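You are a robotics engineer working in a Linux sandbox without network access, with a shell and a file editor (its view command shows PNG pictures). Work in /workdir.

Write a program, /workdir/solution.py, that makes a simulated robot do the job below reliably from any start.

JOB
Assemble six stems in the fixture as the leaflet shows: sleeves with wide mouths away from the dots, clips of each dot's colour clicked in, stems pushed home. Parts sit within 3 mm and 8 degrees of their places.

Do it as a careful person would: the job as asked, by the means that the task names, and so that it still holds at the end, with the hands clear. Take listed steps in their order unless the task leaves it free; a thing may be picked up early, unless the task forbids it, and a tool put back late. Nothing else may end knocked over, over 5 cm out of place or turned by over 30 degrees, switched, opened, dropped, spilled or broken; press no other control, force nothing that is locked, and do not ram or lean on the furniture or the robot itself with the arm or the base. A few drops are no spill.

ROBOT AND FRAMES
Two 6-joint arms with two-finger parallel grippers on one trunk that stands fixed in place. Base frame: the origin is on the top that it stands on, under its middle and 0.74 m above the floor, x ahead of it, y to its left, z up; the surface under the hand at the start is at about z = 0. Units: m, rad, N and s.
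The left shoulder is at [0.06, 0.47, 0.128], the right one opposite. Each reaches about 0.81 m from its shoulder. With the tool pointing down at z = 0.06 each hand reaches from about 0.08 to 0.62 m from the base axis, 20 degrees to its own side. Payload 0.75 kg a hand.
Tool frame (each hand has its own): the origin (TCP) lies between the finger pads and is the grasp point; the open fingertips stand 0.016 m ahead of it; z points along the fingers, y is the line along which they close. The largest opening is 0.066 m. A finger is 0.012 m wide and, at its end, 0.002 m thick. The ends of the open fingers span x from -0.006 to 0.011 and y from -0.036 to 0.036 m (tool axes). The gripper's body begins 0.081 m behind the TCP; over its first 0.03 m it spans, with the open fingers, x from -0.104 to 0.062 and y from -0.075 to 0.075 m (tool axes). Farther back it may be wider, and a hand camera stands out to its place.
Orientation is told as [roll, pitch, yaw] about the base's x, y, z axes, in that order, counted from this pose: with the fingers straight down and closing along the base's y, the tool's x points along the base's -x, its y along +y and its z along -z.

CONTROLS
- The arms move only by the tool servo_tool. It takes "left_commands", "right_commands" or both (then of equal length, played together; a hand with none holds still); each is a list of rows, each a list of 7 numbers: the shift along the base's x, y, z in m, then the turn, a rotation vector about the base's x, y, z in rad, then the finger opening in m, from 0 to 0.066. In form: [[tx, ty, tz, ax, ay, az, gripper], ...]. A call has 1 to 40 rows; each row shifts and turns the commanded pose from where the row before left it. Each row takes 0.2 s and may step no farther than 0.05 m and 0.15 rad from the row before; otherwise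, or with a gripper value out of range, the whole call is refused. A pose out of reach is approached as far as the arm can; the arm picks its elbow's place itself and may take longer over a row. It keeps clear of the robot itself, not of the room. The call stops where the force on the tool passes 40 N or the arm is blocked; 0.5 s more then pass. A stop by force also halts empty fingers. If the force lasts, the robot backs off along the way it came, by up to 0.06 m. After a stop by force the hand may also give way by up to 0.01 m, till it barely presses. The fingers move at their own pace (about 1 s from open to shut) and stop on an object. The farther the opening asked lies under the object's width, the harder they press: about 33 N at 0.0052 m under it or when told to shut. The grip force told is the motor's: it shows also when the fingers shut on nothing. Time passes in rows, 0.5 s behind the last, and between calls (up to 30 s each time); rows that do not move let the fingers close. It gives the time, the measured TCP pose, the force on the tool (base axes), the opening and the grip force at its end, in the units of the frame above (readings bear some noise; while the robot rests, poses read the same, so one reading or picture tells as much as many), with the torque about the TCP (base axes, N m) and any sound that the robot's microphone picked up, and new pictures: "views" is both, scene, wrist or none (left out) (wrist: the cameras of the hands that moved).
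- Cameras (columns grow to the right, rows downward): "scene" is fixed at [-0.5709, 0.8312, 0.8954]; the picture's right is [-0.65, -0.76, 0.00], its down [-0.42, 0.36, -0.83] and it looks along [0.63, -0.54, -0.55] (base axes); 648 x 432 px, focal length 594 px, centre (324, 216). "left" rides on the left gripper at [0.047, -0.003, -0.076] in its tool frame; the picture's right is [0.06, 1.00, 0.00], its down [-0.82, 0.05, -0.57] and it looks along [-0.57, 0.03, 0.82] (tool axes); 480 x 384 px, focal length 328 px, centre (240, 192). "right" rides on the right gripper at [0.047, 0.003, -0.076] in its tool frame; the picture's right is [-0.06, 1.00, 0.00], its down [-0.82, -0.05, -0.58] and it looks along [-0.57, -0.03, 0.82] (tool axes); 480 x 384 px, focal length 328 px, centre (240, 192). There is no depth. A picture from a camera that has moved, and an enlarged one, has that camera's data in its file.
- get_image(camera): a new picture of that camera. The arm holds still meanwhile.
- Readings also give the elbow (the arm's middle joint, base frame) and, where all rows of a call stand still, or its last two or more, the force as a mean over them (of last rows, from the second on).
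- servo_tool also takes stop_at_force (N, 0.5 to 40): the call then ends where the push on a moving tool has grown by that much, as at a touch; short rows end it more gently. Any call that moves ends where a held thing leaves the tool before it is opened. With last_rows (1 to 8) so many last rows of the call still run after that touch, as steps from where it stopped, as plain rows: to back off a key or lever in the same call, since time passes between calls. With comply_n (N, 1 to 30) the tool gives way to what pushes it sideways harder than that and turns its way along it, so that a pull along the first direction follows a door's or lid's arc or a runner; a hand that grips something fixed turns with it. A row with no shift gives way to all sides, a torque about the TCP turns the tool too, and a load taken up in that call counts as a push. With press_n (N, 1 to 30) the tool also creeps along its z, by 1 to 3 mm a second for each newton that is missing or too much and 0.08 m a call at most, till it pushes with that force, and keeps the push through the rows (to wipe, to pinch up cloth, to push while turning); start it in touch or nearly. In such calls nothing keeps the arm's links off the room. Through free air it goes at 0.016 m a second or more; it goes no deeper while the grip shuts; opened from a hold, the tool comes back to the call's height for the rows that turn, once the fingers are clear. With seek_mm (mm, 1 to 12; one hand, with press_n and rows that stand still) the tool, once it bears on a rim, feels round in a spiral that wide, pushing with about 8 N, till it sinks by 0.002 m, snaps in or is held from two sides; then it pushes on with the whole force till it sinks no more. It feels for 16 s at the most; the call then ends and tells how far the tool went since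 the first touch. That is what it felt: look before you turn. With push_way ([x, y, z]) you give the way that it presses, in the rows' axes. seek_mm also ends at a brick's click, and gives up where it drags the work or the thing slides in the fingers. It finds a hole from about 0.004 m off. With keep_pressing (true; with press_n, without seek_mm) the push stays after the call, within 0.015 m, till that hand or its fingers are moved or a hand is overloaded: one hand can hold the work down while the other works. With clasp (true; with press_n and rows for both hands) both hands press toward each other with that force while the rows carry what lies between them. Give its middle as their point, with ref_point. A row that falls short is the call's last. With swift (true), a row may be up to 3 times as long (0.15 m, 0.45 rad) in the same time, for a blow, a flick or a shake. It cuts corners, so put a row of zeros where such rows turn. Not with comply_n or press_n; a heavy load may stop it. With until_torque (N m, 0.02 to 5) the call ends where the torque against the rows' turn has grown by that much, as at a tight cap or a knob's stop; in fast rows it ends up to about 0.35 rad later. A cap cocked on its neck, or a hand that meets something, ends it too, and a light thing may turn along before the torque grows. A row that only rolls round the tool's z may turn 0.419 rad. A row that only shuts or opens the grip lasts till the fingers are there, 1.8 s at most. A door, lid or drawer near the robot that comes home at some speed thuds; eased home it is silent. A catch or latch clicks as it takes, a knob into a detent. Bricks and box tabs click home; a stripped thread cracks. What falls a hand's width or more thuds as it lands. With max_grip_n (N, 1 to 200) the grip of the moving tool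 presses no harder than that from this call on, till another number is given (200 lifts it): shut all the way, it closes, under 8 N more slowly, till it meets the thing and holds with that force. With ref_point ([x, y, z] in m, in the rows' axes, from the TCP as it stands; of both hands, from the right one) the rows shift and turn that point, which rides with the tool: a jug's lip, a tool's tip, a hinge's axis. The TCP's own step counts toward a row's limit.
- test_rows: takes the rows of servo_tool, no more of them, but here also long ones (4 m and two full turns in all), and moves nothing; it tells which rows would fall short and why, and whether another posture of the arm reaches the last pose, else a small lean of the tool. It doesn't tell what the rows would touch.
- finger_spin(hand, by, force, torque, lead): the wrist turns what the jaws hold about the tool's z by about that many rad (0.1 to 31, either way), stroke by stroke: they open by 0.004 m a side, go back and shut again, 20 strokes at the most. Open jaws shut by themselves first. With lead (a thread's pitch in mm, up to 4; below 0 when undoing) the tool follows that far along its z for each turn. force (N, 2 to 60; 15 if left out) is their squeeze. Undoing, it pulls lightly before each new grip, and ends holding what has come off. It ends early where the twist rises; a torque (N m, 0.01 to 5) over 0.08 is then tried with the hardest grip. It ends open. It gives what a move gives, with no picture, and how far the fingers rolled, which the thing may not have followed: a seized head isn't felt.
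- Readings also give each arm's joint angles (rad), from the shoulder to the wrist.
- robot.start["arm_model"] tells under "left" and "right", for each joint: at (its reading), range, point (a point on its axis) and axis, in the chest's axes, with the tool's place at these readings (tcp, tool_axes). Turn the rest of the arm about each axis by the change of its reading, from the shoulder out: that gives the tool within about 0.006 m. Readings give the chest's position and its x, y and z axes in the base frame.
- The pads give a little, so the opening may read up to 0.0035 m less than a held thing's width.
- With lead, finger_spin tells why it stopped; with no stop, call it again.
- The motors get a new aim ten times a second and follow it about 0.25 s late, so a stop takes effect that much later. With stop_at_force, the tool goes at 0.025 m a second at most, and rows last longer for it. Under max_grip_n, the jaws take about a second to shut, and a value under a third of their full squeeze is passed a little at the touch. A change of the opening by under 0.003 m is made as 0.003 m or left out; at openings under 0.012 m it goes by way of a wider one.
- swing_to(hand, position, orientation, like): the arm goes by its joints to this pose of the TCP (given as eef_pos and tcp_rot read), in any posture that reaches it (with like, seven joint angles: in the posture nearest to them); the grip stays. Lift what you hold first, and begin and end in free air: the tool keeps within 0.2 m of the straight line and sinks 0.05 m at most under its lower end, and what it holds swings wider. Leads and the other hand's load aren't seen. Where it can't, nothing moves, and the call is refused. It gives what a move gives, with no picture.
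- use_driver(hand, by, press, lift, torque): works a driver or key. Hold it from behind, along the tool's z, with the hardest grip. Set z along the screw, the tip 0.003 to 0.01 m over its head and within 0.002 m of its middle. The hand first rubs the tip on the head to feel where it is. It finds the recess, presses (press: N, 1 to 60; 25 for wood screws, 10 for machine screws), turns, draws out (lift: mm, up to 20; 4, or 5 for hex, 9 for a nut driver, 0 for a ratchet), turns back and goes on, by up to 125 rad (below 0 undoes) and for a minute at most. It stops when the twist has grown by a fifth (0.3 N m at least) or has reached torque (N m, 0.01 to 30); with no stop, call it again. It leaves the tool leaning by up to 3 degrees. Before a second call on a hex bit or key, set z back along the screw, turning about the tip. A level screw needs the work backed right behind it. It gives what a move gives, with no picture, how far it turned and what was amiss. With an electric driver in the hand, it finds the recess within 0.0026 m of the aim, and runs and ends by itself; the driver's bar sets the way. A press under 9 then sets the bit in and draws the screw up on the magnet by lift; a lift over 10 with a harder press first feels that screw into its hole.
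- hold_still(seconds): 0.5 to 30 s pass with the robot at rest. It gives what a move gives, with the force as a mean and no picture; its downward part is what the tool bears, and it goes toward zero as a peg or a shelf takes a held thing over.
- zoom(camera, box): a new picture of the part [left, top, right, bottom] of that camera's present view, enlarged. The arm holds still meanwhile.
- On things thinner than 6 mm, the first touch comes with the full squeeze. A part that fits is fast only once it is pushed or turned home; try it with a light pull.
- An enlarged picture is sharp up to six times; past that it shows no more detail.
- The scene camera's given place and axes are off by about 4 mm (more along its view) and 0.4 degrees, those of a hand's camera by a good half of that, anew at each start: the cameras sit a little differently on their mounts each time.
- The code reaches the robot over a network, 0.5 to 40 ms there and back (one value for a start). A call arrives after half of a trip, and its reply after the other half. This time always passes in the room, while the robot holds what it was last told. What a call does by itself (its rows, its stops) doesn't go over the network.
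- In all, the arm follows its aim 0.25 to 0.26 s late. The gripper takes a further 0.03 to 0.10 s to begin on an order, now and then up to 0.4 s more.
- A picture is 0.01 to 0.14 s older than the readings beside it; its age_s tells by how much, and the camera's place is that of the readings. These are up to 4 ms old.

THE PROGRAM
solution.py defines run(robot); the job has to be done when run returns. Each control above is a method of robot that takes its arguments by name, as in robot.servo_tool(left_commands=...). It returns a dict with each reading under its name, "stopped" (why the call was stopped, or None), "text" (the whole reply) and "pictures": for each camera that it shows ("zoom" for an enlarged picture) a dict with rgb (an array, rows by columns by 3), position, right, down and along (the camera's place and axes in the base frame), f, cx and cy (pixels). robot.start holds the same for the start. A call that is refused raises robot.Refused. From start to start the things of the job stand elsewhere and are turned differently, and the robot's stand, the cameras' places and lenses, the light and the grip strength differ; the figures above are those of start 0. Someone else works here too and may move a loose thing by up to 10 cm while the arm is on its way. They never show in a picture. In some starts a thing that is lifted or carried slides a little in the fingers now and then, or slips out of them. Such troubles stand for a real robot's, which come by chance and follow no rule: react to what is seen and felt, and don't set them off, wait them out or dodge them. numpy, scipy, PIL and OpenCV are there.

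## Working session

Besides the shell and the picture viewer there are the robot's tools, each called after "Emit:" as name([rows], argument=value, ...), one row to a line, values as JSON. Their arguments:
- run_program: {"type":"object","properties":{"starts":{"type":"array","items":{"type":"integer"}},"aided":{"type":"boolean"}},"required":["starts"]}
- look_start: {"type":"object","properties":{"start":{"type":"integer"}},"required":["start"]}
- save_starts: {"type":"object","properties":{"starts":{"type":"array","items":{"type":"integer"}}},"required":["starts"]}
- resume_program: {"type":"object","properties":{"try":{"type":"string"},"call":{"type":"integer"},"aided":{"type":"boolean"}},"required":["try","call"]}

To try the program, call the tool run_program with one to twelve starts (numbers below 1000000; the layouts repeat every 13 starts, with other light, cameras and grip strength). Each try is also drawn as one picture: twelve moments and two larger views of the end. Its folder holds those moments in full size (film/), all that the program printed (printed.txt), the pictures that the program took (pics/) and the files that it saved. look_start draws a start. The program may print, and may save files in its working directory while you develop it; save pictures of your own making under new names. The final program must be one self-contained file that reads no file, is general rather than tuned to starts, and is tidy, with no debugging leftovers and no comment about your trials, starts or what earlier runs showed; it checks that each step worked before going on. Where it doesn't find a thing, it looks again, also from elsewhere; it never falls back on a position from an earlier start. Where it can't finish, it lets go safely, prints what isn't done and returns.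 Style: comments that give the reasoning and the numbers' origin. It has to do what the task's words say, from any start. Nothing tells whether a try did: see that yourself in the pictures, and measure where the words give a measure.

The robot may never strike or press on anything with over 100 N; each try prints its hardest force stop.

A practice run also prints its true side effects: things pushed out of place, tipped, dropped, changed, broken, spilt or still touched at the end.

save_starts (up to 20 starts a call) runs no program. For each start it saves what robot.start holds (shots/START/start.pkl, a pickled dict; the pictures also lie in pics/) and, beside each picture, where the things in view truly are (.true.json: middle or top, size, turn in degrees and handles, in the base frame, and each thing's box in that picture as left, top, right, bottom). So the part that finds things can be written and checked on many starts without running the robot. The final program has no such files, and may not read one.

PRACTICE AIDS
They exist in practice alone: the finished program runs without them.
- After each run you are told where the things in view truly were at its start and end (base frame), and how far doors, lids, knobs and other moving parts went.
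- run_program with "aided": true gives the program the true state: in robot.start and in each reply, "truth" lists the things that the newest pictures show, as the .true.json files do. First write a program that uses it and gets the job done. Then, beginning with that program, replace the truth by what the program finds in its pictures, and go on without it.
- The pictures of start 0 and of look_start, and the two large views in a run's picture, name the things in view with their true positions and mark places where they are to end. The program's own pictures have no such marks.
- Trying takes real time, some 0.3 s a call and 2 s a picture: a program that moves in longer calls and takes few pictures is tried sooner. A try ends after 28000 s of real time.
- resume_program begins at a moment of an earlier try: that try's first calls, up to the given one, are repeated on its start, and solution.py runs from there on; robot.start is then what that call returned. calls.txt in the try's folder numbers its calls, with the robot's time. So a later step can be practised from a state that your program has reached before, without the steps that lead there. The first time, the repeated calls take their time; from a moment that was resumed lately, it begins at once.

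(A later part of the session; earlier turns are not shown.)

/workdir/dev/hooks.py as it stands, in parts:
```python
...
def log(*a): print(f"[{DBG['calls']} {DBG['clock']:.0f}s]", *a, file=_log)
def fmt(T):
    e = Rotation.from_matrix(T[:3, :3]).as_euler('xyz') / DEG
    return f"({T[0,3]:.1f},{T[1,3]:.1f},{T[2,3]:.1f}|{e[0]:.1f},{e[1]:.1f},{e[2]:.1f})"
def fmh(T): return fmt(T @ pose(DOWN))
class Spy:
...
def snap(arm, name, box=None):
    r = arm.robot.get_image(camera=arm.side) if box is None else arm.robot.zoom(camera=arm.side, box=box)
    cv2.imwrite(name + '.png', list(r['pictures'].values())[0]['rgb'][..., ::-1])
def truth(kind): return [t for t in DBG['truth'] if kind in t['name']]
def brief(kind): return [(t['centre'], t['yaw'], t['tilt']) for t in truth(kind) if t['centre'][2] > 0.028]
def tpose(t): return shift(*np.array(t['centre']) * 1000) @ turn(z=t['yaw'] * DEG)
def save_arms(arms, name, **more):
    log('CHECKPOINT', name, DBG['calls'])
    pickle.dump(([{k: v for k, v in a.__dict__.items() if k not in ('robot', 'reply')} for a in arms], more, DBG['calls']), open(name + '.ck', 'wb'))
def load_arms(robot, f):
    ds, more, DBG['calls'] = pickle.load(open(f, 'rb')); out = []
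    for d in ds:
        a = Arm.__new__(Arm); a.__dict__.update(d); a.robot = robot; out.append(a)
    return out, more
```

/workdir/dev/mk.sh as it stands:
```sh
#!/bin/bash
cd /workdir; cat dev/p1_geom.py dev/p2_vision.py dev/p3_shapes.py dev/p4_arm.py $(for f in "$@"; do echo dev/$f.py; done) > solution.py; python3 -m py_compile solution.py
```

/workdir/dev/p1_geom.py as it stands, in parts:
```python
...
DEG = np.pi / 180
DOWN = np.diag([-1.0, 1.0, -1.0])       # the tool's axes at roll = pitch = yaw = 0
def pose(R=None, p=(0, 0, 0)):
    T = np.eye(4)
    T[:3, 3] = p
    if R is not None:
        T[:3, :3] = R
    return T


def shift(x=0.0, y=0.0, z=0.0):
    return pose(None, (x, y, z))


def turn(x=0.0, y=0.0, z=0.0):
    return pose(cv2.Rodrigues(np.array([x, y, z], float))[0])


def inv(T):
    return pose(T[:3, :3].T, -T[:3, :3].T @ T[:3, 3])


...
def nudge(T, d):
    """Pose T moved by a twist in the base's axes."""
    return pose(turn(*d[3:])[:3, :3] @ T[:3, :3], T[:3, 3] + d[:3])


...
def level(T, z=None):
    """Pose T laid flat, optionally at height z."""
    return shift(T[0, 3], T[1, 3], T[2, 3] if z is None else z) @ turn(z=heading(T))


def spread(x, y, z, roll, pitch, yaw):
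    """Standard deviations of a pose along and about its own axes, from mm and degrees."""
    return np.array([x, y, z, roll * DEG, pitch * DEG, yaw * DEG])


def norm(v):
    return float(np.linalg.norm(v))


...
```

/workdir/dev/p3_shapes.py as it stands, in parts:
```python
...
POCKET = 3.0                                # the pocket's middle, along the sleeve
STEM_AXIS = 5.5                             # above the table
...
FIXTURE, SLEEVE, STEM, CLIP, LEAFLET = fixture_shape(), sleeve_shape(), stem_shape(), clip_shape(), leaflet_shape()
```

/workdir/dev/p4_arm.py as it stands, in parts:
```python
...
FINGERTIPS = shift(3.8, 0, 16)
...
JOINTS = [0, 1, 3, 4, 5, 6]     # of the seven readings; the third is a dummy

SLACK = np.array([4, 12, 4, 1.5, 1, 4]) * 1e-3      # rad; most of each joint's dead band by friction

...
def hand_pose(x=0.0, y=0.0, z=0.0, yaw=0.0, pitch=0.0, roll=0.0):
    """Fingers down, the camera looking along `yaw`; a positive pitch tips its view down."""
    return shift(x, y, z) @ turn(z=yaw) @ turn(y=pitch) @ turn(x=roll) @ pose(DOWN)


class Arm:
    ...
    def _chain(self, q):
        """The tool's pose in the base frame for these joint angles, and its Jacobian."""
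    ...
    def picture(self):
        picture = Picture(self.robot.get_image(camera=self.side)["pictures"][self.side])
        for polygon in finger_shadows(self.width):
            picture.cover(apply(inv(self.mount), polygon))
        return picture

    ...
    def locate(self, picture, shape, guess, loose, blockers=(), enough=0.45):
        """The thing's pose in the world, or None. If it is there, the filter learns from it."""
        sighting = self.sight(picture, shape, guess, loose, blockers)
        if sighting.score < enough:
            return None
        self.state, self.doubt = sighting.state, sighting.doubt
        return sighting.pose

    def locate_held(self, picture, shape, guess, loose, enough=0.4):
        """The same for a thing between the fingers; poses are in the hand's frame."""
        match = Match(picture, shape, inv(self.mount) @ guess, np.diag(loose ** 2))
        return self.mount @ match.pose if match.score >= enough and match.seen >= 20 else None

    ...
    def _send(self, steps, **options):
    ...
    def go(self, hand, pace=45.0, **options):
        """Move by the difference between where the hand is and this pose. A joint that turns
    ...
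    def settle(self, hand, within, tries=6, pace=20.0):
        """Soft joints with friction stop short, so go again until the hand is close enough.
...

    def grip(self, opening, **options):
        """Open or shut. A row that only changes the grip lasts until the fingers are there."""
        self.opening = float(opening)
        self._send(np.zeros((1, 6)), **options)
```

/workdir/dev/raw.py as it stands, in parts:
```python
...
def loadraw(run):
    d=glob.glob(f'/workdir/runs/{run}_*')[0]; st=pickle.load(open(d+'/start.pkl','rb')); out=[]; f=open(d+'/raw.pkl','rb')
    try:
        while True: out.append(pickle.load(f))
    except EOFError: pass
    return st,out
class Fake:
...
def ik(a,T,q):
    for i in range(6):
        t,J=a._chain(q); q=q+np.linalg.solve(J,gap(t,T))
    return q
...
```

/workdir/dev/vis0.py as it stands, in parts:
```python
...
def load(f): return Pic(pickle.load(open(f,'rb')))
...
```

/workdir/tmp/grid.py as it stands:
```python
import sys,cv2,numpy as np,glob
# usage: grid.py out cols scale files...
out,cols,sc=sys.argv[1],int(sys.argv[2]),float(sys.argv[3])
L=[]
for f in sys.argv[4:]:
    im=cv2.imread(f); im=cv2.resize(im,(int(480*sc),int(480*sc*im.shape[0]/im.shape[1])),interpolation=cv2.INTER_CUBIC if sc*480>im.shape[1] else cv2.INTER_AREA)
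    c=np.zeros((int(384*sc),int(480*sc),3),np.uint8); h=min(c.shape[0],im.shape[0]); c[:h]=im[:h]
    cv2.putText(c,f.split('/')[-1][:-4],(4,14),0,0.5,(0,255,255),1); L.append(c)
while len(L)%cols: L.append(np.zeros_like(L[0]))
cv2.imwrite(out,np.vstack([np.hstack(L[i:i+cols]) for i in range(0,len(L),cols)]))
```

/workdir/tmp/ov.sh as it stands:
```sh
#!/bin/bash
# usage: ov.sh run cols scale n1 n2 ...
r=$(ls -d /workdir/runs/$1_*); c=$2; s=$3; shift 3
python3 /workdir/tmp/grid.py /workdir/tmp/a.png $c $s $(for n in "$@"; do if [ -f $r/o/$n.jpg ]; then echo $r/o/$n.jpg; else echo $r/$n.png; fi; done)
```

```bash
cd /workdir && cat runs/015_start7/log.txt | cut -c1-700 | grep -v "^\[.*l 4 "; cat > dev/stiff.py <<'E'
from raw import *
np.set_printoptions(precision=2)
st,out=loadraw('015'); h='left'; a=Arm(Fake(st),h)
rd=lambda r:pose(Rotation.from_euler('xyz',r[h+'_tcp_rot']).as_matrix()@DOWN,np.array(r[h+'_eef_pos'])*1000)
C=None;D=[]
for n,k,r in out:
    if h+'_commands' not in k: continue
    if C is None: C=rd(r); continue
    for row in k[h+'_commands']: C=nudge(C,np.r_[np.array(row[:3])*1000,row[3:6]])
    q0=np.array(r[h+'_joint angles'])[JOINTS]; q=ik(a,rd(r),q0); J=a._chain(q)[1]
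    tau=J.T@np.r_[np.array(r[h+'_force'])/1000,r[h+'_torque']]
    if len(k[h+'_commands'])==4 and r['left_gripper_width']<.02:
        D.append((ik(a,C,q),q,tau)); print(n,((D[-1][0]-q)*1000).round(0),((q-D[0][1])*1000).round(0),tau,r['left_force'])
c,q,tau=map(np.array,zip(*D))
for j in range(6):
    x=(c-q)[:,j]; k=np.polyfit(x,tau[:,j],1); print(j,k,np.std(tau[:,j]-np.polyval(k,x)))
E
python3 dev/stiff.py
```

```text
[81 88s]   r 4 [  3.3 -19.8  71.7] g0  -> [190.3 -14.9 140.3] F [-0.5, 2.0, -3.1] w10.3 
[82 90s]   r 8 [  -3.7 -248.8   56.4] g0  -> [ 190.8 -260.2  212.3] F [3.8, 6.9, 2.7] w10.3 {'the right upper arm leant on something, up to 29 N': '', 'text': ['the right upper arm leant on something, up to 29 N']}
[83 91s]   l 1 [0. 0. 0.] g26  -> [317.6 328.1 235. ] F [0.0, -0.6, 0.9] w26.0 {'the right upper arm leant on something, up to 30 N': '', 'text': ['the right upper arm leant on something, up to 30 N']}
[84 94s]   l 14 [  68.  -266.3 -123.5] g26  -> [383.6  68.3 105.2] F [-8.3, 9.0, -2.5] w26.0 {'the right upper arm leant on something, up to 17 N': '', 'text': ['the right upper arm leant on something, up to 17 N']}
[85 94s]    match fix pic85 score 0.77 n 436 d [-0.2  0.5 -0.1  0.  -0.  -0. ] 0.16s
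[87 97s]   l 2 [  4.2   5.5 -11.4] g26  -> [386.   14.8  62.3] F [3.7, -4.3, 2.6] w26.0 {'the right upper arm leant on something, up to 18 N': '', 'text': ['the right upper arm leant on something, up to 18 N']}
[88 98s]   l 1 [-1.8  0.8  0. ] g26  -> [384.5  15.7  61.8] F [1.0, -2.1, 0.5] w26.0 {'the right upper arm leant on something, up to 15 N': '', 'text': ['the right upper arm leant on something, up to 15 N']}
[89 99s]   l 3 [  0.6  -0.2 -24.9] g26  -> [385.1  16.2  41.5] F [1.6, -1.6, 1.9] w26.0 {'the right upper arm leant on something, up to 15 N': '', 'text': ['the right upper arm leant on something, up to 15 N']}
[90 100s]   l 2 [-1.4 -3.9 -1.3] g26  -> [384.7  16.9  35.3] F [-4.6, 6.6, 1.5] w26.0 {'the right upper arm leant on something, up to 15 N': '', 'text': ['the right upper arm leant on something, up to 15 N']}
[91 100s]   l 2 [ 1.1 -3.4 15.9] g26  -> [386.   16.   38.8] F [-3.3, 4.1, -3.7] w26.0 {'the right upper arm leant on something, up to 15 N': '', 'text': ['the right upper arm leant on something, up to 15 N']}
[92 101s]   l 1 [-1.5 -0.8  0.1] g26  -> [386.9  13.7  39.2] F [4.3, -6.1, -1.5] w26.0 {'the right upper arm leant on something, up to 15 N': '', 'text': ['the right upper arm leant on something, up to 15 N']}
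[93 102s]   l 2 [-3.6  3.2 -3.7] g26  -> [383.9  16.   36.3] F [6.4, -7.7, -2.0] w26.0 {'the right upper arm leant on something, up to 15 N': '', 'text': ['the right upper arm leant on something, up to 15 N']}
[94 103s]   l 1 [0. 0. 0.] g0  -> [385.1  16.8  36.3] F [-1.1, 2.8, -0.3] w16.0 {'the right upper arm leant on something, up to 17 N': '', 'text': ['the right upper arm leant on something, up to 17 N']}
[94 103s] gripped (72.5,16.6,16.0|-0.3,0.2,-90.0)
[143 167s]   l 1 [0. 0. 0.] g26  -> [382.9  16.8  36.6] F [1.7, -3.4, -2.5] w25.8 {'the right upper arm leant on something, up to 13 N': '', 'text': ['the right upper arm leant on something, up to 13 N']}
[144 168s]   l 3 [ 0.8 -1.3 52.4] g26  -> [383.2  15.7  81.7] F [0.4, 1.7, -4.2] w25.8 {'the right upper arm leant on something, up to 13 N': '', 'text': ['the right upper arm leant on something, up to 13 N']}
[145 171s]   l 8 [-73.  233.6  84.7] g26  -> [311.1 240.1 186.3] F [6.2, -5.1, 1.2] w25.8 {'the right upper arm leant on something, up to 26 N': '', 'text': ['the right upper arm leant on something, up to 26 N']}
[146 171s] {'stopped': None, 'text': 'left hand would fall short: row 2, 3 (row 2: the arm is stretched; short by 0.351 m and 0.0 rad; no clear posture reaches the last pose from here)', 'left hand would fall short': 'row 2, 3 (row 2: the arm is stretched; short by 0.351 m and 0.0 rad; no clear posture reaches the last pose from here)', 'truth': [{'name': 'large grey sleeve', 'centre': [0.195, 0.002, 0.043], 'size': [0.102, 0.034, 0.025], 'yaw': -90.0, 'tilt': 0, 'foot_top_z': [0.03, 0.055]}, {'name': 'thick orange stem', 'centre': [0.214, 0.333, 0.006], 'size': [0.216, 0.017, 0.013], 'yaw': -96.0, 'tilt': 1, 'foot_top_z': [-0.002, 0.013]}, {'name': 'thick orange stem', 'centre': [0.147, 0.1
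[147 171s] {'stopped': None, 'text': 'every row is in reach', 'every row is in reach': '', 'truth': [{'name': 'large grey sleeve', 'centre': [0.195, 0.002, 0.043], 'size': [0.102, 0.034, 0.025], 'yaw': -90.0, 'tilt': 0, 'foot_top_z': [0.03, 0.055]}, {'name': 'thick orange stem', 'centre': [0.214, 0.333, 0.006], 'size': [0.216, 0.017, 0.013], 'yaw': -96.0, 'tilt': 1, 'foot_top_z': [-0.002, 0.013]}, {'name': 'thick orange stem', 'centre': [0.147, 0.191, 0.006], 'size': [0.216, 0.017, 0.013], 'yaw': -97.0, 'tilt': 1, 'foot_top_z': [-0.002, 0.013]}, {'name': 'large grey sleeve', 'centre': [0.426, -0.428, 0.013], 'size': [0.102, 0.034, 0.025], 'yaw': 1.0, 'tilt': 0, 'foot_top_z': [0.0, 0.025]}, {
95 [ 28. -16. -30. -11.  19.  11.] [0. 0. 0. 0. 0. 0.] [-1.36 -0.25 -0.4  -0.1  -0.39  0.08] [2.3, 0.7, -0.1]
96 [ 43. -15. -32. -11.  19.  10.] [ 0.  0. -1. -1.  1.  1.] [-2.57 -0.95 -3.38 -0.51 -2.77  0.07] [12.2, -9.3, -0.4]
97 [ 28. -14. -32. -10.  21.  10.] [ 1. -1.  2. -2. -2.  1.] [-2.52 -0.57 -3.24 -0.66 -2.78  0.14] [12.3, -9.8, -1.0]
98 [ 13. -15. -31. -10.  21.  10.] [ 1. -1.  2. -2. -2.  1.] [-0.23 -1.01 -4.02 -0.17 -3.3  -0.01] [10.9, -14.4, -0.6]
99 [ -0. -13. -34. -14.  24.  14.] [-1. -3.  6.  3. -6. -3.] [ 0.36 -1.56 -4.42 -0.08 -3.43 -0.08] [10.3, -15.2, 0.2]
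100 [-15. -12. -36. -15.  26.  15.] [-1. -4.  7.  3. -7. -3.] [ 1.21 -1.69 -4.55  0.27 -3.49  0.04] [9.1, -16.5, 0.4]
101 [ -0. -13. -34. -14.  24.  14.] [-1. -3.  6.  3. -6. -3.] [ 1.04  3.29  3.49  0.11  1.46 -0.13] [-7.1, 7.0, -5.2]
102 [ 15. -13. -35. -14.  24.  14.] [-1. -3.  6.  3. -6. -3.] [-1.35 -0.24 -3.03 -0.19 -2.75  0.03] [10.6, -10.7, -1.6]
103 [ 14.  10. -31. -14.  23.  14.] [-1. -3.  5.  3. -6. -3.] [-0.71 -1.59 -1.48  0.04 -0.64 -0.05] [2.9, -1.7, 2.3]
104 [ 15.  32. -27. -14.  18.  14.] [-1.  0.  0.  3. -1. -3.] [-0.3  -6.02 -1.29 -0.09  1.72 -0.02] [-5.5, 8.6, 11.9]
105 [ 15.   7. -26. -14.  18.  14.] [-1.  0.  0.  3. -1. -3.] [-0.52 -2.1  -1.8   0.09 -0.64 -0.05] [2.9, -2.3, 3.3]
106 [ 15. -16. -29. -14.  19.  14.] [-1.  0.  0.  3. -0. -3.] [-0.67 -1.27 -3.2   0.02 -2.4   0.  ] [8.6, -9.9, 0.5]
107 [ 15. -37. -35. -15.  21.  14.] [-1. -0.  1.  3. -0. -3.] [-0.61  1.47 -3.45 -0.07 -4.06  0.04] [13.5, -17.0, -5.7]
108 [ 14. -55. -47. -13.  27.  15.] [-1. -2.  4.  1. -3. -3.] [-0.44  9.99  4.09 -0.31 -1.28  0.03] [3.9, -4.2, -19.1]
109 [ 14. -36. -38. -13.  24.  14.] [-1. -2.  3.  1. -3. -3.] [-1.03  2.32 -2.56 -0.17 -3.63  0.02] [12.8, -14.7, -6.9]
110 [ 14. -14. -32. -13.  21.  14.] [-1. -2.  4.  1. -3. -3.] [-0.73 -0.78 -1.07  0.08 -0.67 -0.  ] [2.9, -1.8, 0.8]
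111 [ 14. -10. -16. -12.  32.  15.] [ -1.  -8.  15.   1. -15.  -3.] [-0.78 -1.94 -5.67 -0.26 -4.39  0.03] [14.9, -18.4, 0.2]
112 [ 14.   1. -11. -13.  53.  15.] [ -1. -19.  36.   2. -36.  -4.] [-0.46 -3.14 -8.21  0.07 -6.12 -0.  ] [19.8, -26.1, 1.0]
113 [ 14.  -1. -34. -13.  49.  14.] [ -1. -17.  32.   2. -32.  -3.] [-0.07  0.79  0.54  0.1  -0.18  0.01] [-1.0, 1.5, -2.1]
114 [ 14. -13. -34. -13.  23.  16.] [-1. -3.  6.  2. -5. -4.] [-0.37  2.29  3.38 -0.12  1.86  0.  ] [-6.5, 10.1, -3.1]
115 [ 15. -15. -55. -14.  16.  16.] [-1.  1. -2.  2.  3. -4.] [-0.2   4.67  5.9  -0.17  3.17 -0.01] [-10.3, 14.9, -6.2]
116 [ 14. -17. -75. -13.   8.  14.] [ -0.   7. -13.   1.  13.  -3.] [-0.1   5.37  6.84 -0.2   3.78  0.05] [-12.2, 17.1, -6.9]
117 [ 14. -21. -43. -13.   6.  14.] [ -0.   7. -14.   1.  14.  -3.] [-0.9  -0.25 -2.27 -0.17 -1.95 -0.14] [8.3, -8.3, -0.8]
118 [ 14. -19. -23. -12.  13.  14.] [-0.  3. -6.  0.  6. -3.] [-0.32 -1.02 -3.63 -0.12 -2.9   0.13] [9.8, -13.0, -0.2]
119 [ 17. -16. -30.   4.  18.  18.] [-4. -1.  1.  9. -0. -5.] [-0.99 -0.77 -1.7  -0.91 -1.29 -0.19] [5.4, -3.9, 0.3]
120 [ 22. -17. -27.  17.  15.  17.] [-8.  0. -1. 21.  2. -3.] [-1.92 -0.46 -1.88 -1.46 -1.66 -0.33] [7.9, -4.1, -0.6]
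121 [ 22. -15. -30.  -9.  19.  16.] [-8. -1.  1. 22. -1. -4.] [-1.41 -1.11 -3.32 -0.58 -2.7  -0.15] [10.2, -9.4, -0.2]
122 [ 16. -14. -32. -16.  21.  13.] [-2. -2.  3.  5. -3. -2.] [-0.34  2.72  2.99  0.03  1.32 -0.05] [-4.5, 7.4, -4.2]
123 [ 11. -14. -32. -29.  22.  11.] [ 3. -2.  4. -7. -3. -1.] [0.35 0.53 0.63 0.73 0.26 0.11] [-1.9, 1.2, -0.9]
124 [  2. -14. -32. -30.  22.   2.] [ 11.  -3.   5. -31.  -4.   7.] [ 1.07 -0.44 -0.53  1.08 -0.35  0.33] [-1.3, -2.5, 0.4]
125 [  4. -15. -31. -10.  20.   5.] [ 10.  -2.   3. -26.  -2.   4.] [-0.18 -0.98 -3.22 -0.05 -2.55  0.02] [8.4, -11.2, -0.1]
126 [ 11. -15. -31.  -3.  20.  13.] [ 3. -2.  2. -8. -2. -2.] [-0.72 -0.11 -0.68 -0.37 -0.57 -0.05] [3.0, -1.8, -0.2]
127 [ 12. -15. -31.  -6.  46.  13.] [ 2. -2.  3. -5. -2. -2.] [-0.28  2.18  0.06 -0.21 -1.35 -0.14] [3.1, -3.1, -5.5]
128 [ 13. -14. -31.  -9.  70.  15.] [ 0. -2.  3. -2. -2. -4.] [-1.1   4.23  0.03 -0.57 -2.59 -0.03] [7.0, -6.4, -10.4]
129 [ 13. -15. -31.  -9.  45.  15.] [ 0. -2.  2. -2. -1. -4.] [-0.61 -0.54 -3.38 -0.25 -3.16 -0.14] [9.8, -11.4, -1.8]
130 [ 13. -12. -36.  -9.  25.  14.] [ 1. -4.  7. -2. -7. -3.] [-0.23 -1.99 -4.52 -0.18 -3.21 -0.09] [11.0, -14.3, 1.3]
131 [ 13. -11. -36. -10.  -0.  15.] [ 0. -5.  8. -2. -7. -3.] [-0.97 -0.5  -1.04 -0.32 -0.49 -0.1 ] [4.5, -2.9, 1.0]
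132 [ 14.  -6. -45. -13. -17.  16.] [ -0.  -9.  17.   0. -16.  -4.] [-0.44 -2.5  -1.6  -0.16  0.2  -0.05] [2.7, -2.1, 5.5]
133 [ 13.  -6. -47. -11.  11.  15.] [  0. -10.  19.  -1. -18.  -3.] [-0.99  0.09 -0.65 -0.33 -0.36 -0.17] [4.5, -2.6, 0.1]
134 [ 14.  -8. -44. -11.  33.  15.] [  0.  -9.  16.  -0. -14.  -4.] [-0.13  2.64  3.26  0.06  1.58  0.05] [-5.9, 8.4, -3.9]
135 [ 14.  -7. -45. -12.  34.  35.] [ -0.  -9.  16.  -0. -15.   1.] [-0.41  2.63  2.84 -0.21  1.32 -0.49] [-3.2, 7.2, -3.9]
136 [ 13.  -7. -45.  -8.  33.  39.] [  1.  -9.  15.  -4. -13.  23.] [-0.41  3.04  3.42 -0.4   1.7  -0.69] [-3.9, 8.8, -4.3]
137 [ 13.  -9. -42.  -9.  30.  15.] [  1.  -7.  13.  -3. -11.  22.] [-0.08  2.07  2.16 -0.34  0.93 -0.2 ] [-3.0, 5.0, -3.2]
138 [ 14. -11. -37. -11.  25.   8.] [-0. -5.  9. -0. -6.  3.] [ 0.33  2.94  3.46  0.21  1.67 -0.01] [-6.5, 8.0, -4.3]
139 [ 15. -12. -36. -13.  23.  -5.] [-1. -5.  8.  3. -6. -9.] [-0.26 -1.05 -1.64  0.26 -1.14  0.54] [2.6, -4.5, 0.9]
140 [ 14. -11. -37. -13.  22. -10.] [ -1.  -5.   9.   3.  -5. -30.] [-0.99  0.29  0.5  -0.01  0.21  0.66] [-0.8, 2.1, -0.5]
141 [ 15. -11. -37. -13.  23.  16.] [ -1.  -5.   9.   3.  -5. -30.] [-0.92 -0.35 -0.85 -0.16 -0.62  0.04] [3.3, -1.9, 0.2]
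142 [ 14. -11. -37. -13.  23.  17.] [-1. -5.  8.  1. -5. -6.] [-0.15 -0.7  -1.76  0.16 -1.3  -0.14] [4.6, -5.5, 0.3]
0 [-79.34   0.57] 0.4101777275185101
1 [-132.8   -1.3] 2.044172054447307
2 [-226.19   -8.79] 2.2019233712134696
3 [-50.78  -0.73] 0.1770818301104019
4 [-38.41  -0.14] 2.029116842061031
5 [-26.07   0.33] 0.08617042199321806
```

```bash
cd /workdir && python3 - <<'E'
s=open('dev/p4_arm.py').read()
s=s.replace("""SLACK = np.array""","""GAINS = np.array([80, 230, 230, 50, 50, 26]) * 1e3   # N mm / rad; the joints' stiffness
SLACK = np.array""")
s=s.replace("""    def grip(self""","""    def lean(self, force):
        \"\"\"Push with this much more force. The arm is five times softer sideways than
        outwards, so each joint is wound up by its own share of the load.\"\"\"
        J = self._chain(self.q)[1]
        force = self.base[:3, :3].T @ force
        lever = (self._chain(self.q)[0] @ FINGERTIPS)[:3, 3] - self._chain(self.q)[0][:3, 3]
        step = J @ (J.T @ np.r_[force, np.cross(lever, force)] / GAINS)
        count = int(max(norm(step[:3]) / 8, norm(step[3:]) / 0.1)) + 1
        return self._send([step / count] * count)

    def grip(self""")
open('dev/p4_arm.py','w').write(s)
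E
cat > dev/x6.py <<'E'
def run(robot):
    robot = Spy(robot); (R, L), m = load_arms(robot, '/workdir/runs/013_start7/c.ck'); a = R; S, held = m['S'], m['held']
    for z in (17, 15, 13):
        a.go(S @ shift(POCKET, 0, z) @ inv(held), 4); log('clip', fmt(inv(S) @ a.hand @ held))
    a.grip(24); a.go(shift(0, 0, 14) @ a.hand); p = a.picture()
    S = a.locate(p, SLEEVE, S, spread(1, 1, .3, 1, .5, .5), [(FIXTURE, np.eye(4))]); C = a.locate(p, CLIP, S @ shift(POCKET, 0, 12.7), spread(1, 1, 2, 3, 3, 3)); log('clip', fmt(inv(S) @ C))
    a.grip(0); H = C @ hand_pose(0, 0, 8, np.pi); a.settle(H, (1, 2)); log('hand', fmh(inv(S) @ a.hand))
    a.go(C @ hand_pose(0, 0, 3, np.pi), 4); log('hand', fmh(inv(S) @ a.hand)); n = 0
    for f in range(8):
        a.lean(np.array([0, 0, -4.])); n += 4; log('hand', n, fmh(inv(S) @ a.hand))
        if a.reply.get('heard'): break
    snap(a, 'c2', [140, 60, 340, 220])
    a.lean(np.array([0, 0, n])); log('hand', fmh(inv(S) @ a.hand))
    a.go(shift(0, 0, 25) @ a.hand); log('hand', fmh(inv(S) @ a.hand)); a.grip(66); snap(a, 'c3', [140, 60, 340, 220]); p = a.picture()
    S = a.locate(p, SLEEVE, S, spread(1, 1, .3, 3, .5, .5), [(FIXTURE, np.eye(4))]); C = a.locate(p, CLIP, S @ shift(POCKET, 0, 12.7), spread(1, 1, 2, 3, 3, 3)); log('sleeve', fmt(S), 'clip', fmt(inv(S) @ C)); log(brief('red'), brief('sleeve'))
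    a.go(shift(0, 0, 30) @ a.hand); a.go(hand_pose(60, -330, 150, 0))
    a = L; F = inv(a.base) @ shift(8, -8, 0)
    T = level(a.base @ shift(214, 333, 0) @ turn(z=-96 * DEG), STEM_AXIS); X = -50
    z = 110
    while True:
        H = T @ hand_pose(X, 0, z, 0, -12 * DEG); a.go(H); a.settle(H, (3, 4)); p = a.picture()
        T2 = a.locate(p, STEM, T, spread(8, 8, .3, 1, .5, 2))
        if T2 is None:
            t = min(truth('stem'), key=lambda t: norm((a.base @ tpose(t))[:3, 3] - T[:3, 3])); log('moved', t); T = level(a.base @ tpose(t), STEM_AXIS); z = 110; continue
        T = T2; log('stem', fmt(T), fmh(a.hand))
        if z == 40: break
        z = 40
    a.grip(28)
    H = T @ hand_pose(X, 0, -2.5, 0, -12 * DEG); a.settle(shift(z=10) @ H, (1.5, 4)); a.settle(H, (1.5, 1)); log(fmh(H), fmh(a.hand))
    a.grip(0); held = inv(a.hand) @ T
    a.go(shift(z=60) @ a.hand); p = a.picture(); h2 = a.locate_held(p, STEM, held, spread(2, 1, 2, 5, 3, 2)); log('held', fmt(pose(DOWN) @ held), fmt(pose(DOWN) @ h2)); held = h2
    at = lambda tip, z=0: S @ shift(tip - 108, 0, z)
    for tip, z in ((-75, 40), (-70, 0), (-58, 0)):
        H = at(tip, z) @ inv(held); a.go(H); a.settle(H, (1.5, 2)); p = a.picture()
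        a.locate(p, FIXTURE, np.eye(4), np.zeros(6), [(SLEEVE, S), (STEM, a.hand @ held)]); S = a.locate(p, SLEEVE, S, spread(1, 1, .3, 1, .5, .5), [(FIXTURE, np.eye(4)), (STEM, a.hand @ held)]); log('sleeve', fmt(S))
        h2 = a.locate_held(p, STEM, held, spread(1, 1, 1, 2, 1, 1)); log('held', fmt(pose(DOWN) @ h2), 'tip', fmt(inv(S) @ a.hand @ held @ shift(108))); held = h2
    save_arms([R, L], 'e', S=S, held=held)
    for tip in (-45, -30, -15, 0, 15, 30, 45, 60, 75, 90):
        a.go(at(tip) @ inv(held), 6); log('tip', fmt(inv(S) @ a.hand @ held @ shift(108)))
        p = a.picture(); log(brief('stem'), brief('sleeve'))
    h2 = a.locate_held(p, STEM, held, spread(1, 1, 1, 2, 1, 1)); log('held', h2 is not None and fmt(pose(DOWN) @ h2))
    T = a.hand @ held
    a.grip(28); a.go(shift(0, 0, 15) @ a.hand); a.go(S @ hand_pose(-140, 0, 25, 0, -12 * DEG)); p = a.picture()
    T = a.locate(p, STEM, T, spread(3, 2, 2, 10, 2, 2), [(FIXTURE, np.eye(4)), (SLEEVE, S)]); log('stem', fmt(inv(S) @ T), brief('stem'), brief('sleeve'))
    save_arms([R, L], 'f', S=S, T=T)
    H = T @ hand_pose(-101, 0, 12, 0, -12 * DEG); a.settle(H, (1, 3)); H = T @ hand_pose(-101, 0, -5, 0, -12 * DEG); a.settle(H, (1, 1.5))
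    a.grip(0); held = inv(a.hand) @ T; snap(a, 's0', [120, 20, 360, 212])
    for tip in (105, 120, 128, 134, 138, 141, 143):
        a.go(at(tip) @ inv(held), 6); log('tip', fmt(inv(S) @ a.hand @ held @ shift(108)))
        if (inv(S) @ a.hand @ held @ shift(108))[0, 3] < tip - 3: break
    snap(a, 's1', [120, 20, 360, 212]); log(brief('stem'), brief('sleeve')); n = 0
    for f in range(7):
        a.lean(np.array([0, -4., 0])); n += 4; log('tip', n, fmt(inv(S) @ a.hand @ held @ shift(108)))
    snap(a, 's2', [120, 20, 360, 212]); log(brief('stem'), brief('sleeve'))
    a.lean(np.array([0, n, 0])); log('tip', fmt(inv(S) @ a.hand @ held @ shift(108)))
    a.grip(26); a.go(shift(0, 5, 30) @ a.hand); snap(a, 's3', [120, 20, 360, 212]); p = a.picture()
    T = a.locate(p, STEM, at(142.8), spread(3, 2, 2, 10, 2, 2), [(FIXTURE, np.eye(4)), (SLEEVE, S)]); log('stem', fmt(inv(S) @ T), brief('stem'), brief('sleeve'))
E
dev/mk.sh hooks x6
```

```text
(no output)
```

Emit:
resume_program(try="013_start7", call=80, aided=true)

```text
start 7: the program crashed; ended at 117 s after 33 calls; force stops 0; side effects: none; picture: runs/016_start7/film.png
truly, at the start (base frame, m): large grey sleeve middle [0.34, -0.191, 0.013], turned -87.0 degrees; thick orange stem middle [0.214, 0.333, 0.006], turned -96.0 degrees; large grey sleeve middle [0.303, -0.414, 0.013], turned 54.0 degrees; thick orange stem middle [0.147, 0.191, 0.006], turned -97.0 degrees; large grey sleeve middle [0.426, -0.428, 0.013], turned 1.0 degrees; thick orange stem middle [0.291, 0.358, 0.006], turned -86.0 degrees; large grey sleeve middle [-0.004, -0.236, 0.013], turned 74.0 degrees; thick orange stem middle [0.34, 0.399, 0.006], turned -94.0 degrees; large grey sleeve middle [0.432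, -0.166, 0.013], turned -64.0 degrees; thick orange stem middle [0.385, 0.297, 0.006], turned -89.0 degrees; large grey sleeve middle [0.473, -0.281, 0.013], turned -168.0 degrees; thick orange stem middle [0.489, 0.413, 0.006], turned -91.0 degrees; red clip middle [0.211, -0.205, 0.02], turned -96.0 degrees; blue clip middle [0.203, -0.281, 0.02], turned -96.0 degrees; green clip middle [0.194, -0.357, 0.02], turned -96.0 degrees; blue clip middle [0.198, -0.319, 0.02], turned -96.0 degrees
truly, at the end (base frame, m): large grey sleeve middle [0.195, 0.001, 0.043], turned -90.0 degrees; thick orange stem middle [0.214, 0.333, 0.006], turned -96.0 degrees; large grey sleeve middle [0.303, -0.414, 0.013], turned 54.0 degrees; thick orange stem middle [0.147, 0.191, 0.006], turned -97.0 degrees; large grey sleeve middle [0.426, -0.428, 0.013], turned 1.0 degrees; thick orange stem middle [0.291, 0.358, 0.006], turned -86.0 degrees; large grey sleeve middle [-0.004, -0.236, 0.013], turned 74.0 degrees; thick orange stem middle [0.34, 0.399, 0.006], turned -94.0 degrees; large grey sleeve middle [0.432, -0.166, 0.013], turned -64.0 degrees; thick orange stem middle [0.385, 0.297, 0.006], turned -89.0 degrees; large grey sleeve middle [0.473, -0.281, 0.013], turned -168.0 degrees; thick orange stem middle [0.489, 0.413, 0.006], turned -91.0 degrees; red clip middle [0.195, -0.002, 0.055], turned -88.0 degrees; blue clip middle [0.203, -0.281, 0.02], turned -96.0 degrees; green clip middle [0.194, -0.357, 0.02], turned -96.0 degrees; blue clip middle [0.198, -0.319, 0.02], turned -96.0 degrees
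Traceback (most recent call last):
  File "solution.py", line 847, in run
    a.go(shift(z=60) @ a.hand); p = a.picture(); h2 = a.locate_held(p, STEM, held, spread(2, 1, 2, 5, 3, 2)); log('held', fmt(pose(DOWN) @ held), fmt(pose(DOWN) @ h2)); held = h2
                                                                                                                                                      ~~~~~~~~~~~^~~~
ValueError: matmul: Input operand 1 does not have enough dimensions (has 0, gufunc core with signature (n?,k),(k,m?)->(n?,m?) requires 1)
```

```bash
cd /workdir && cat runs/016_start7/log.txt | cut -c1-300; ls runs/016_start7/o; tmp/ov.sh 016 3 1 c2 c3 $(ls runs/016_start7/o/*.jpg | xargs -n1 basename | sed 's/.jpg//' | sort -n | tail -4)
```

```text
[81 87s]   r 2 [ 0.1 -1.6 -6.4] g0  -> [192.2   4.   77.3] F [-0.5, -1.1, 2.1] w10.3 
[81 87s] clip (0.9,0.1,18.5|-0.1,0.3,-0.2)
[82 88s]   r 2 [-0.2 -2.1 -3.6] g0  -> [192.1   2.2  73. ] F [0.8, 2.0, 3.0] w10.3 
[82 88s] clip (2.7,0.0,14.3|-0.1,0.0,-0.1)
[83 89s]   r 1 [-0.1 -0.3 -1.3] g0  -> [191.7   2.   71.5] F [1.5, 1.9, 3.5] w10.3 
[83 89s] clip (2.9,-0.3,12.8|0.0,-0.1,-0.1)
[84 90s]   r 1 [0. 0. 0.] g24  -> [191.2   2.   71.1] F [0.7, 1.8, 2.8] w24.1 
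[85 91s]   r 2 [ 0.8  3.1 27. ] g24  -> [190.    0.3  82.9] F [0.5, 0.6, -4.5] w24.1 
[86 91s]    match sleeve pic86 score 0.76 n 242 d [ 0.9 -0.6  0.3  0.6 -0.  -0.3] 0.06s
[86 91s]    match clip pic86 score 0.78 n 85 d [ 0.5 -0.   1.4 -0.2  1.2  3.8] 0.02s
[86 91s] clip (3.4,-0.0,14.1|-0.2,1.2,3.8)
[87 92s]   r 1 [0. 0. 0.] g0  -> [190.8   1.6  85.3] F [1.8, 3.6, -2.6] w0.0 
[88 93s]   r 2 [ -1.9  -0.6 -13.8] g0  -> [188.7   0.7  82.1] F [-2.3, -9.0, 0.2] w0.0 
[89 94s]   r 1 [ 2.   0.2 -0.1] g0  -> [190.9   1.4  82.1] F [-1.1, -4.2, 0.3] w0.0 
[89 94s] hand (3.0,0.5,23.0|-0.3,-1.4,-176.1)
[90 95s]   r 3 [ 1.9 -3.4 -8.2] g0  -> [191.    1.9  78.7] F [-0.7, 2.3, 2.9] w0.0 
[90 95s] hand (2.4,0.4,19.6|-0.1,-1.6,-176.0)
[91 96s]   r 1 [-0.4 -1.9 -5.6] g0  -> [190.9   1.   75.9] F [-0.3, 0.7, 6.0] w0.0 
[91 96s] hand 4 (3.4,0.2,16.8|0.2,-1.3,-175.9)
[92 96s]   r 1 [-0.4 -1.9 -5.6] g0  -> [190.9   0.9  75.7] F [0.2, 3.6, 11.1] w0.0 
[92 96s] hand 8 (3.5,0.1,16.5|0.3,-1.3,-175.8)
[93 97s]   r 1 [-0.4 -1.9 -5.6] g0  -> [191.    1.   75.5] F [-0.5, 1.1, 15.9] w0.0 
[93 97s] hand 12 (3.4,0.2,16.3|0.3,-1.3,-175.8)
[94 98s]   r 1 [-0.4 -1.9 -5.6] g0  -> [191.2   1.   74.7] F [-1.4, -0.9, 17.2] w0.0 {'heard': 'snap'}
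[94 98s] hand 16 (3.3,0.4,15.5|0.3,-1.4,-175.8)
[96 99s]   r 3 [ 1.7  7.6 22.4] g0  -> [191.1   1.1  75. ] F [0.5, 2.9, 4.9] w0.0 
[96 99s] hand (3.3,0.3,15.8|0.3,-1.3,-175.8)
[97 100s]   r 2 [-0.4 -0.4 25. ] g0  -> [189.3  -3.4  85.5] F [-0.5, 0.1, -3.5] w0.0 
[97 100s] hand (8.6,-1.1,26.5|1.1,0.7,-175.8)
[98 101s]   r 1 [0. 0. 0.] g66  -> [190.   -2.5  88. ] F [-0.4, 1.6, -3.0] w65.7 
[100 101s]    match sleeve pic100 score 0.75 n 269 d [-0.2 -0.1 -0.   0.4  0.   0. ] 0.06s
[100 101s]    match clip pic100 score 0.80 n 85 d [ 1.7  0.5  2.9  2.4 -1.4  0.9] 0.02s
[100 101s] sleeve (-120.1,-0.9,41.0|1.2,-0.8,-90.0) clip (4.4,0.4,15.5|2.4,-1.4,0.8)
[100 101s] [([0.195, -0.002, 0.055], -88.0, 0)] [([0.195, 0.001, 0.043], -90.0, 0)]
[101 102s]   r 2 [ 0.1  1.1 32.2] g66  -> [190.   -1.2 118.2] F [0.6, -0.1, -3.9] w65.7 
[102 106s]   r 14 [ 189.9 -325.1   41. ] g66  -> [ 377.1 -321.2  174.1] F [-5.7, -2.5, -2.4] w65.7 
[103 109s]   l 15 [-94.7  49.8 -98.5] g66  -> [221.8 379.3 139.3] F [4.3, -2.4, 2.4] w65.9 
[104 110s]   l 2 [ 1.7 -3.2 -3.6] g66  -> [224.5 377.1 136.7] F [3.5, 1.0, 1.6] w65.9 
[105 110s]    match stem pic105 score 0.85 n 90 d [-14.3  -5.7   8.2  -0.   -0.3   0.1] 0.06s
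[105 110s] stem (-102.0,340.8,5.8|0.0,-0.3,-95.9) (-92.5,375.7,108.3|-0.1,-12.4,-95.6)
[106 111s]   l 3 [ -1.2  16.7 -68.1] g66  -> [222.9 394.1  70.8] F [0.6, -2.9, 3.1] w65.9 
[107 111s]    match stem pic107 score 0.76 n 114 d [-2.8 -0.9  2.3  0.1  1.8 -0. ] 0.07s
[107 111s] stem (-103.2,342.4,5.9|-0.0,1.3,-95.9) (-97.2,390.9,42.1|-1.0,-12.1,-96.2)
[108 113s]   l 1 [0. 0. 0.] g28  -> [221.7 394.8  68.5] F [3.5, -1.9, 1.0] w27.9 
[109 114s]   l 3 [ -0.1   0.2 -26.7] g28  -> [223.3 395.2  43.3] F [2.1, 0.6, 2.6] w27.9 
[110 115s]   l 2 [ -0.9   0.3 -11.8] g28  -> [221.4 395.   31.2] F [1.5, 0.6, 3.7] w27.9 
[110 115s] (-98.1,392.2,4.5|-0.0,-10.7,-95.9) (-99.0,391.3,4.4|0.2,-10.8,-96.0)
[111 116s]   l 1 [0. 0. 0.] g0  -> [220.7 394.7  30.4] F [0.0, 1.0, 1.7] w0.0 
[112 117s]   l 3 [ 3.6 -1.3 67.6] g0  -> [219.4 393.1  89.9] F [-1.1, 0.8, -4.9] w0.0 
[113 117s]    match stem pic113 score 0.14 n 76 d [ 0.4  0.8  1.4 -4.5 10.1 -3.8] 0.13s
100.jpg
100.pkl
105.jpg
105.pkl
107.jpg
107.pkl
113.jpg
113.pkl
86.jpg
86.pkl
```

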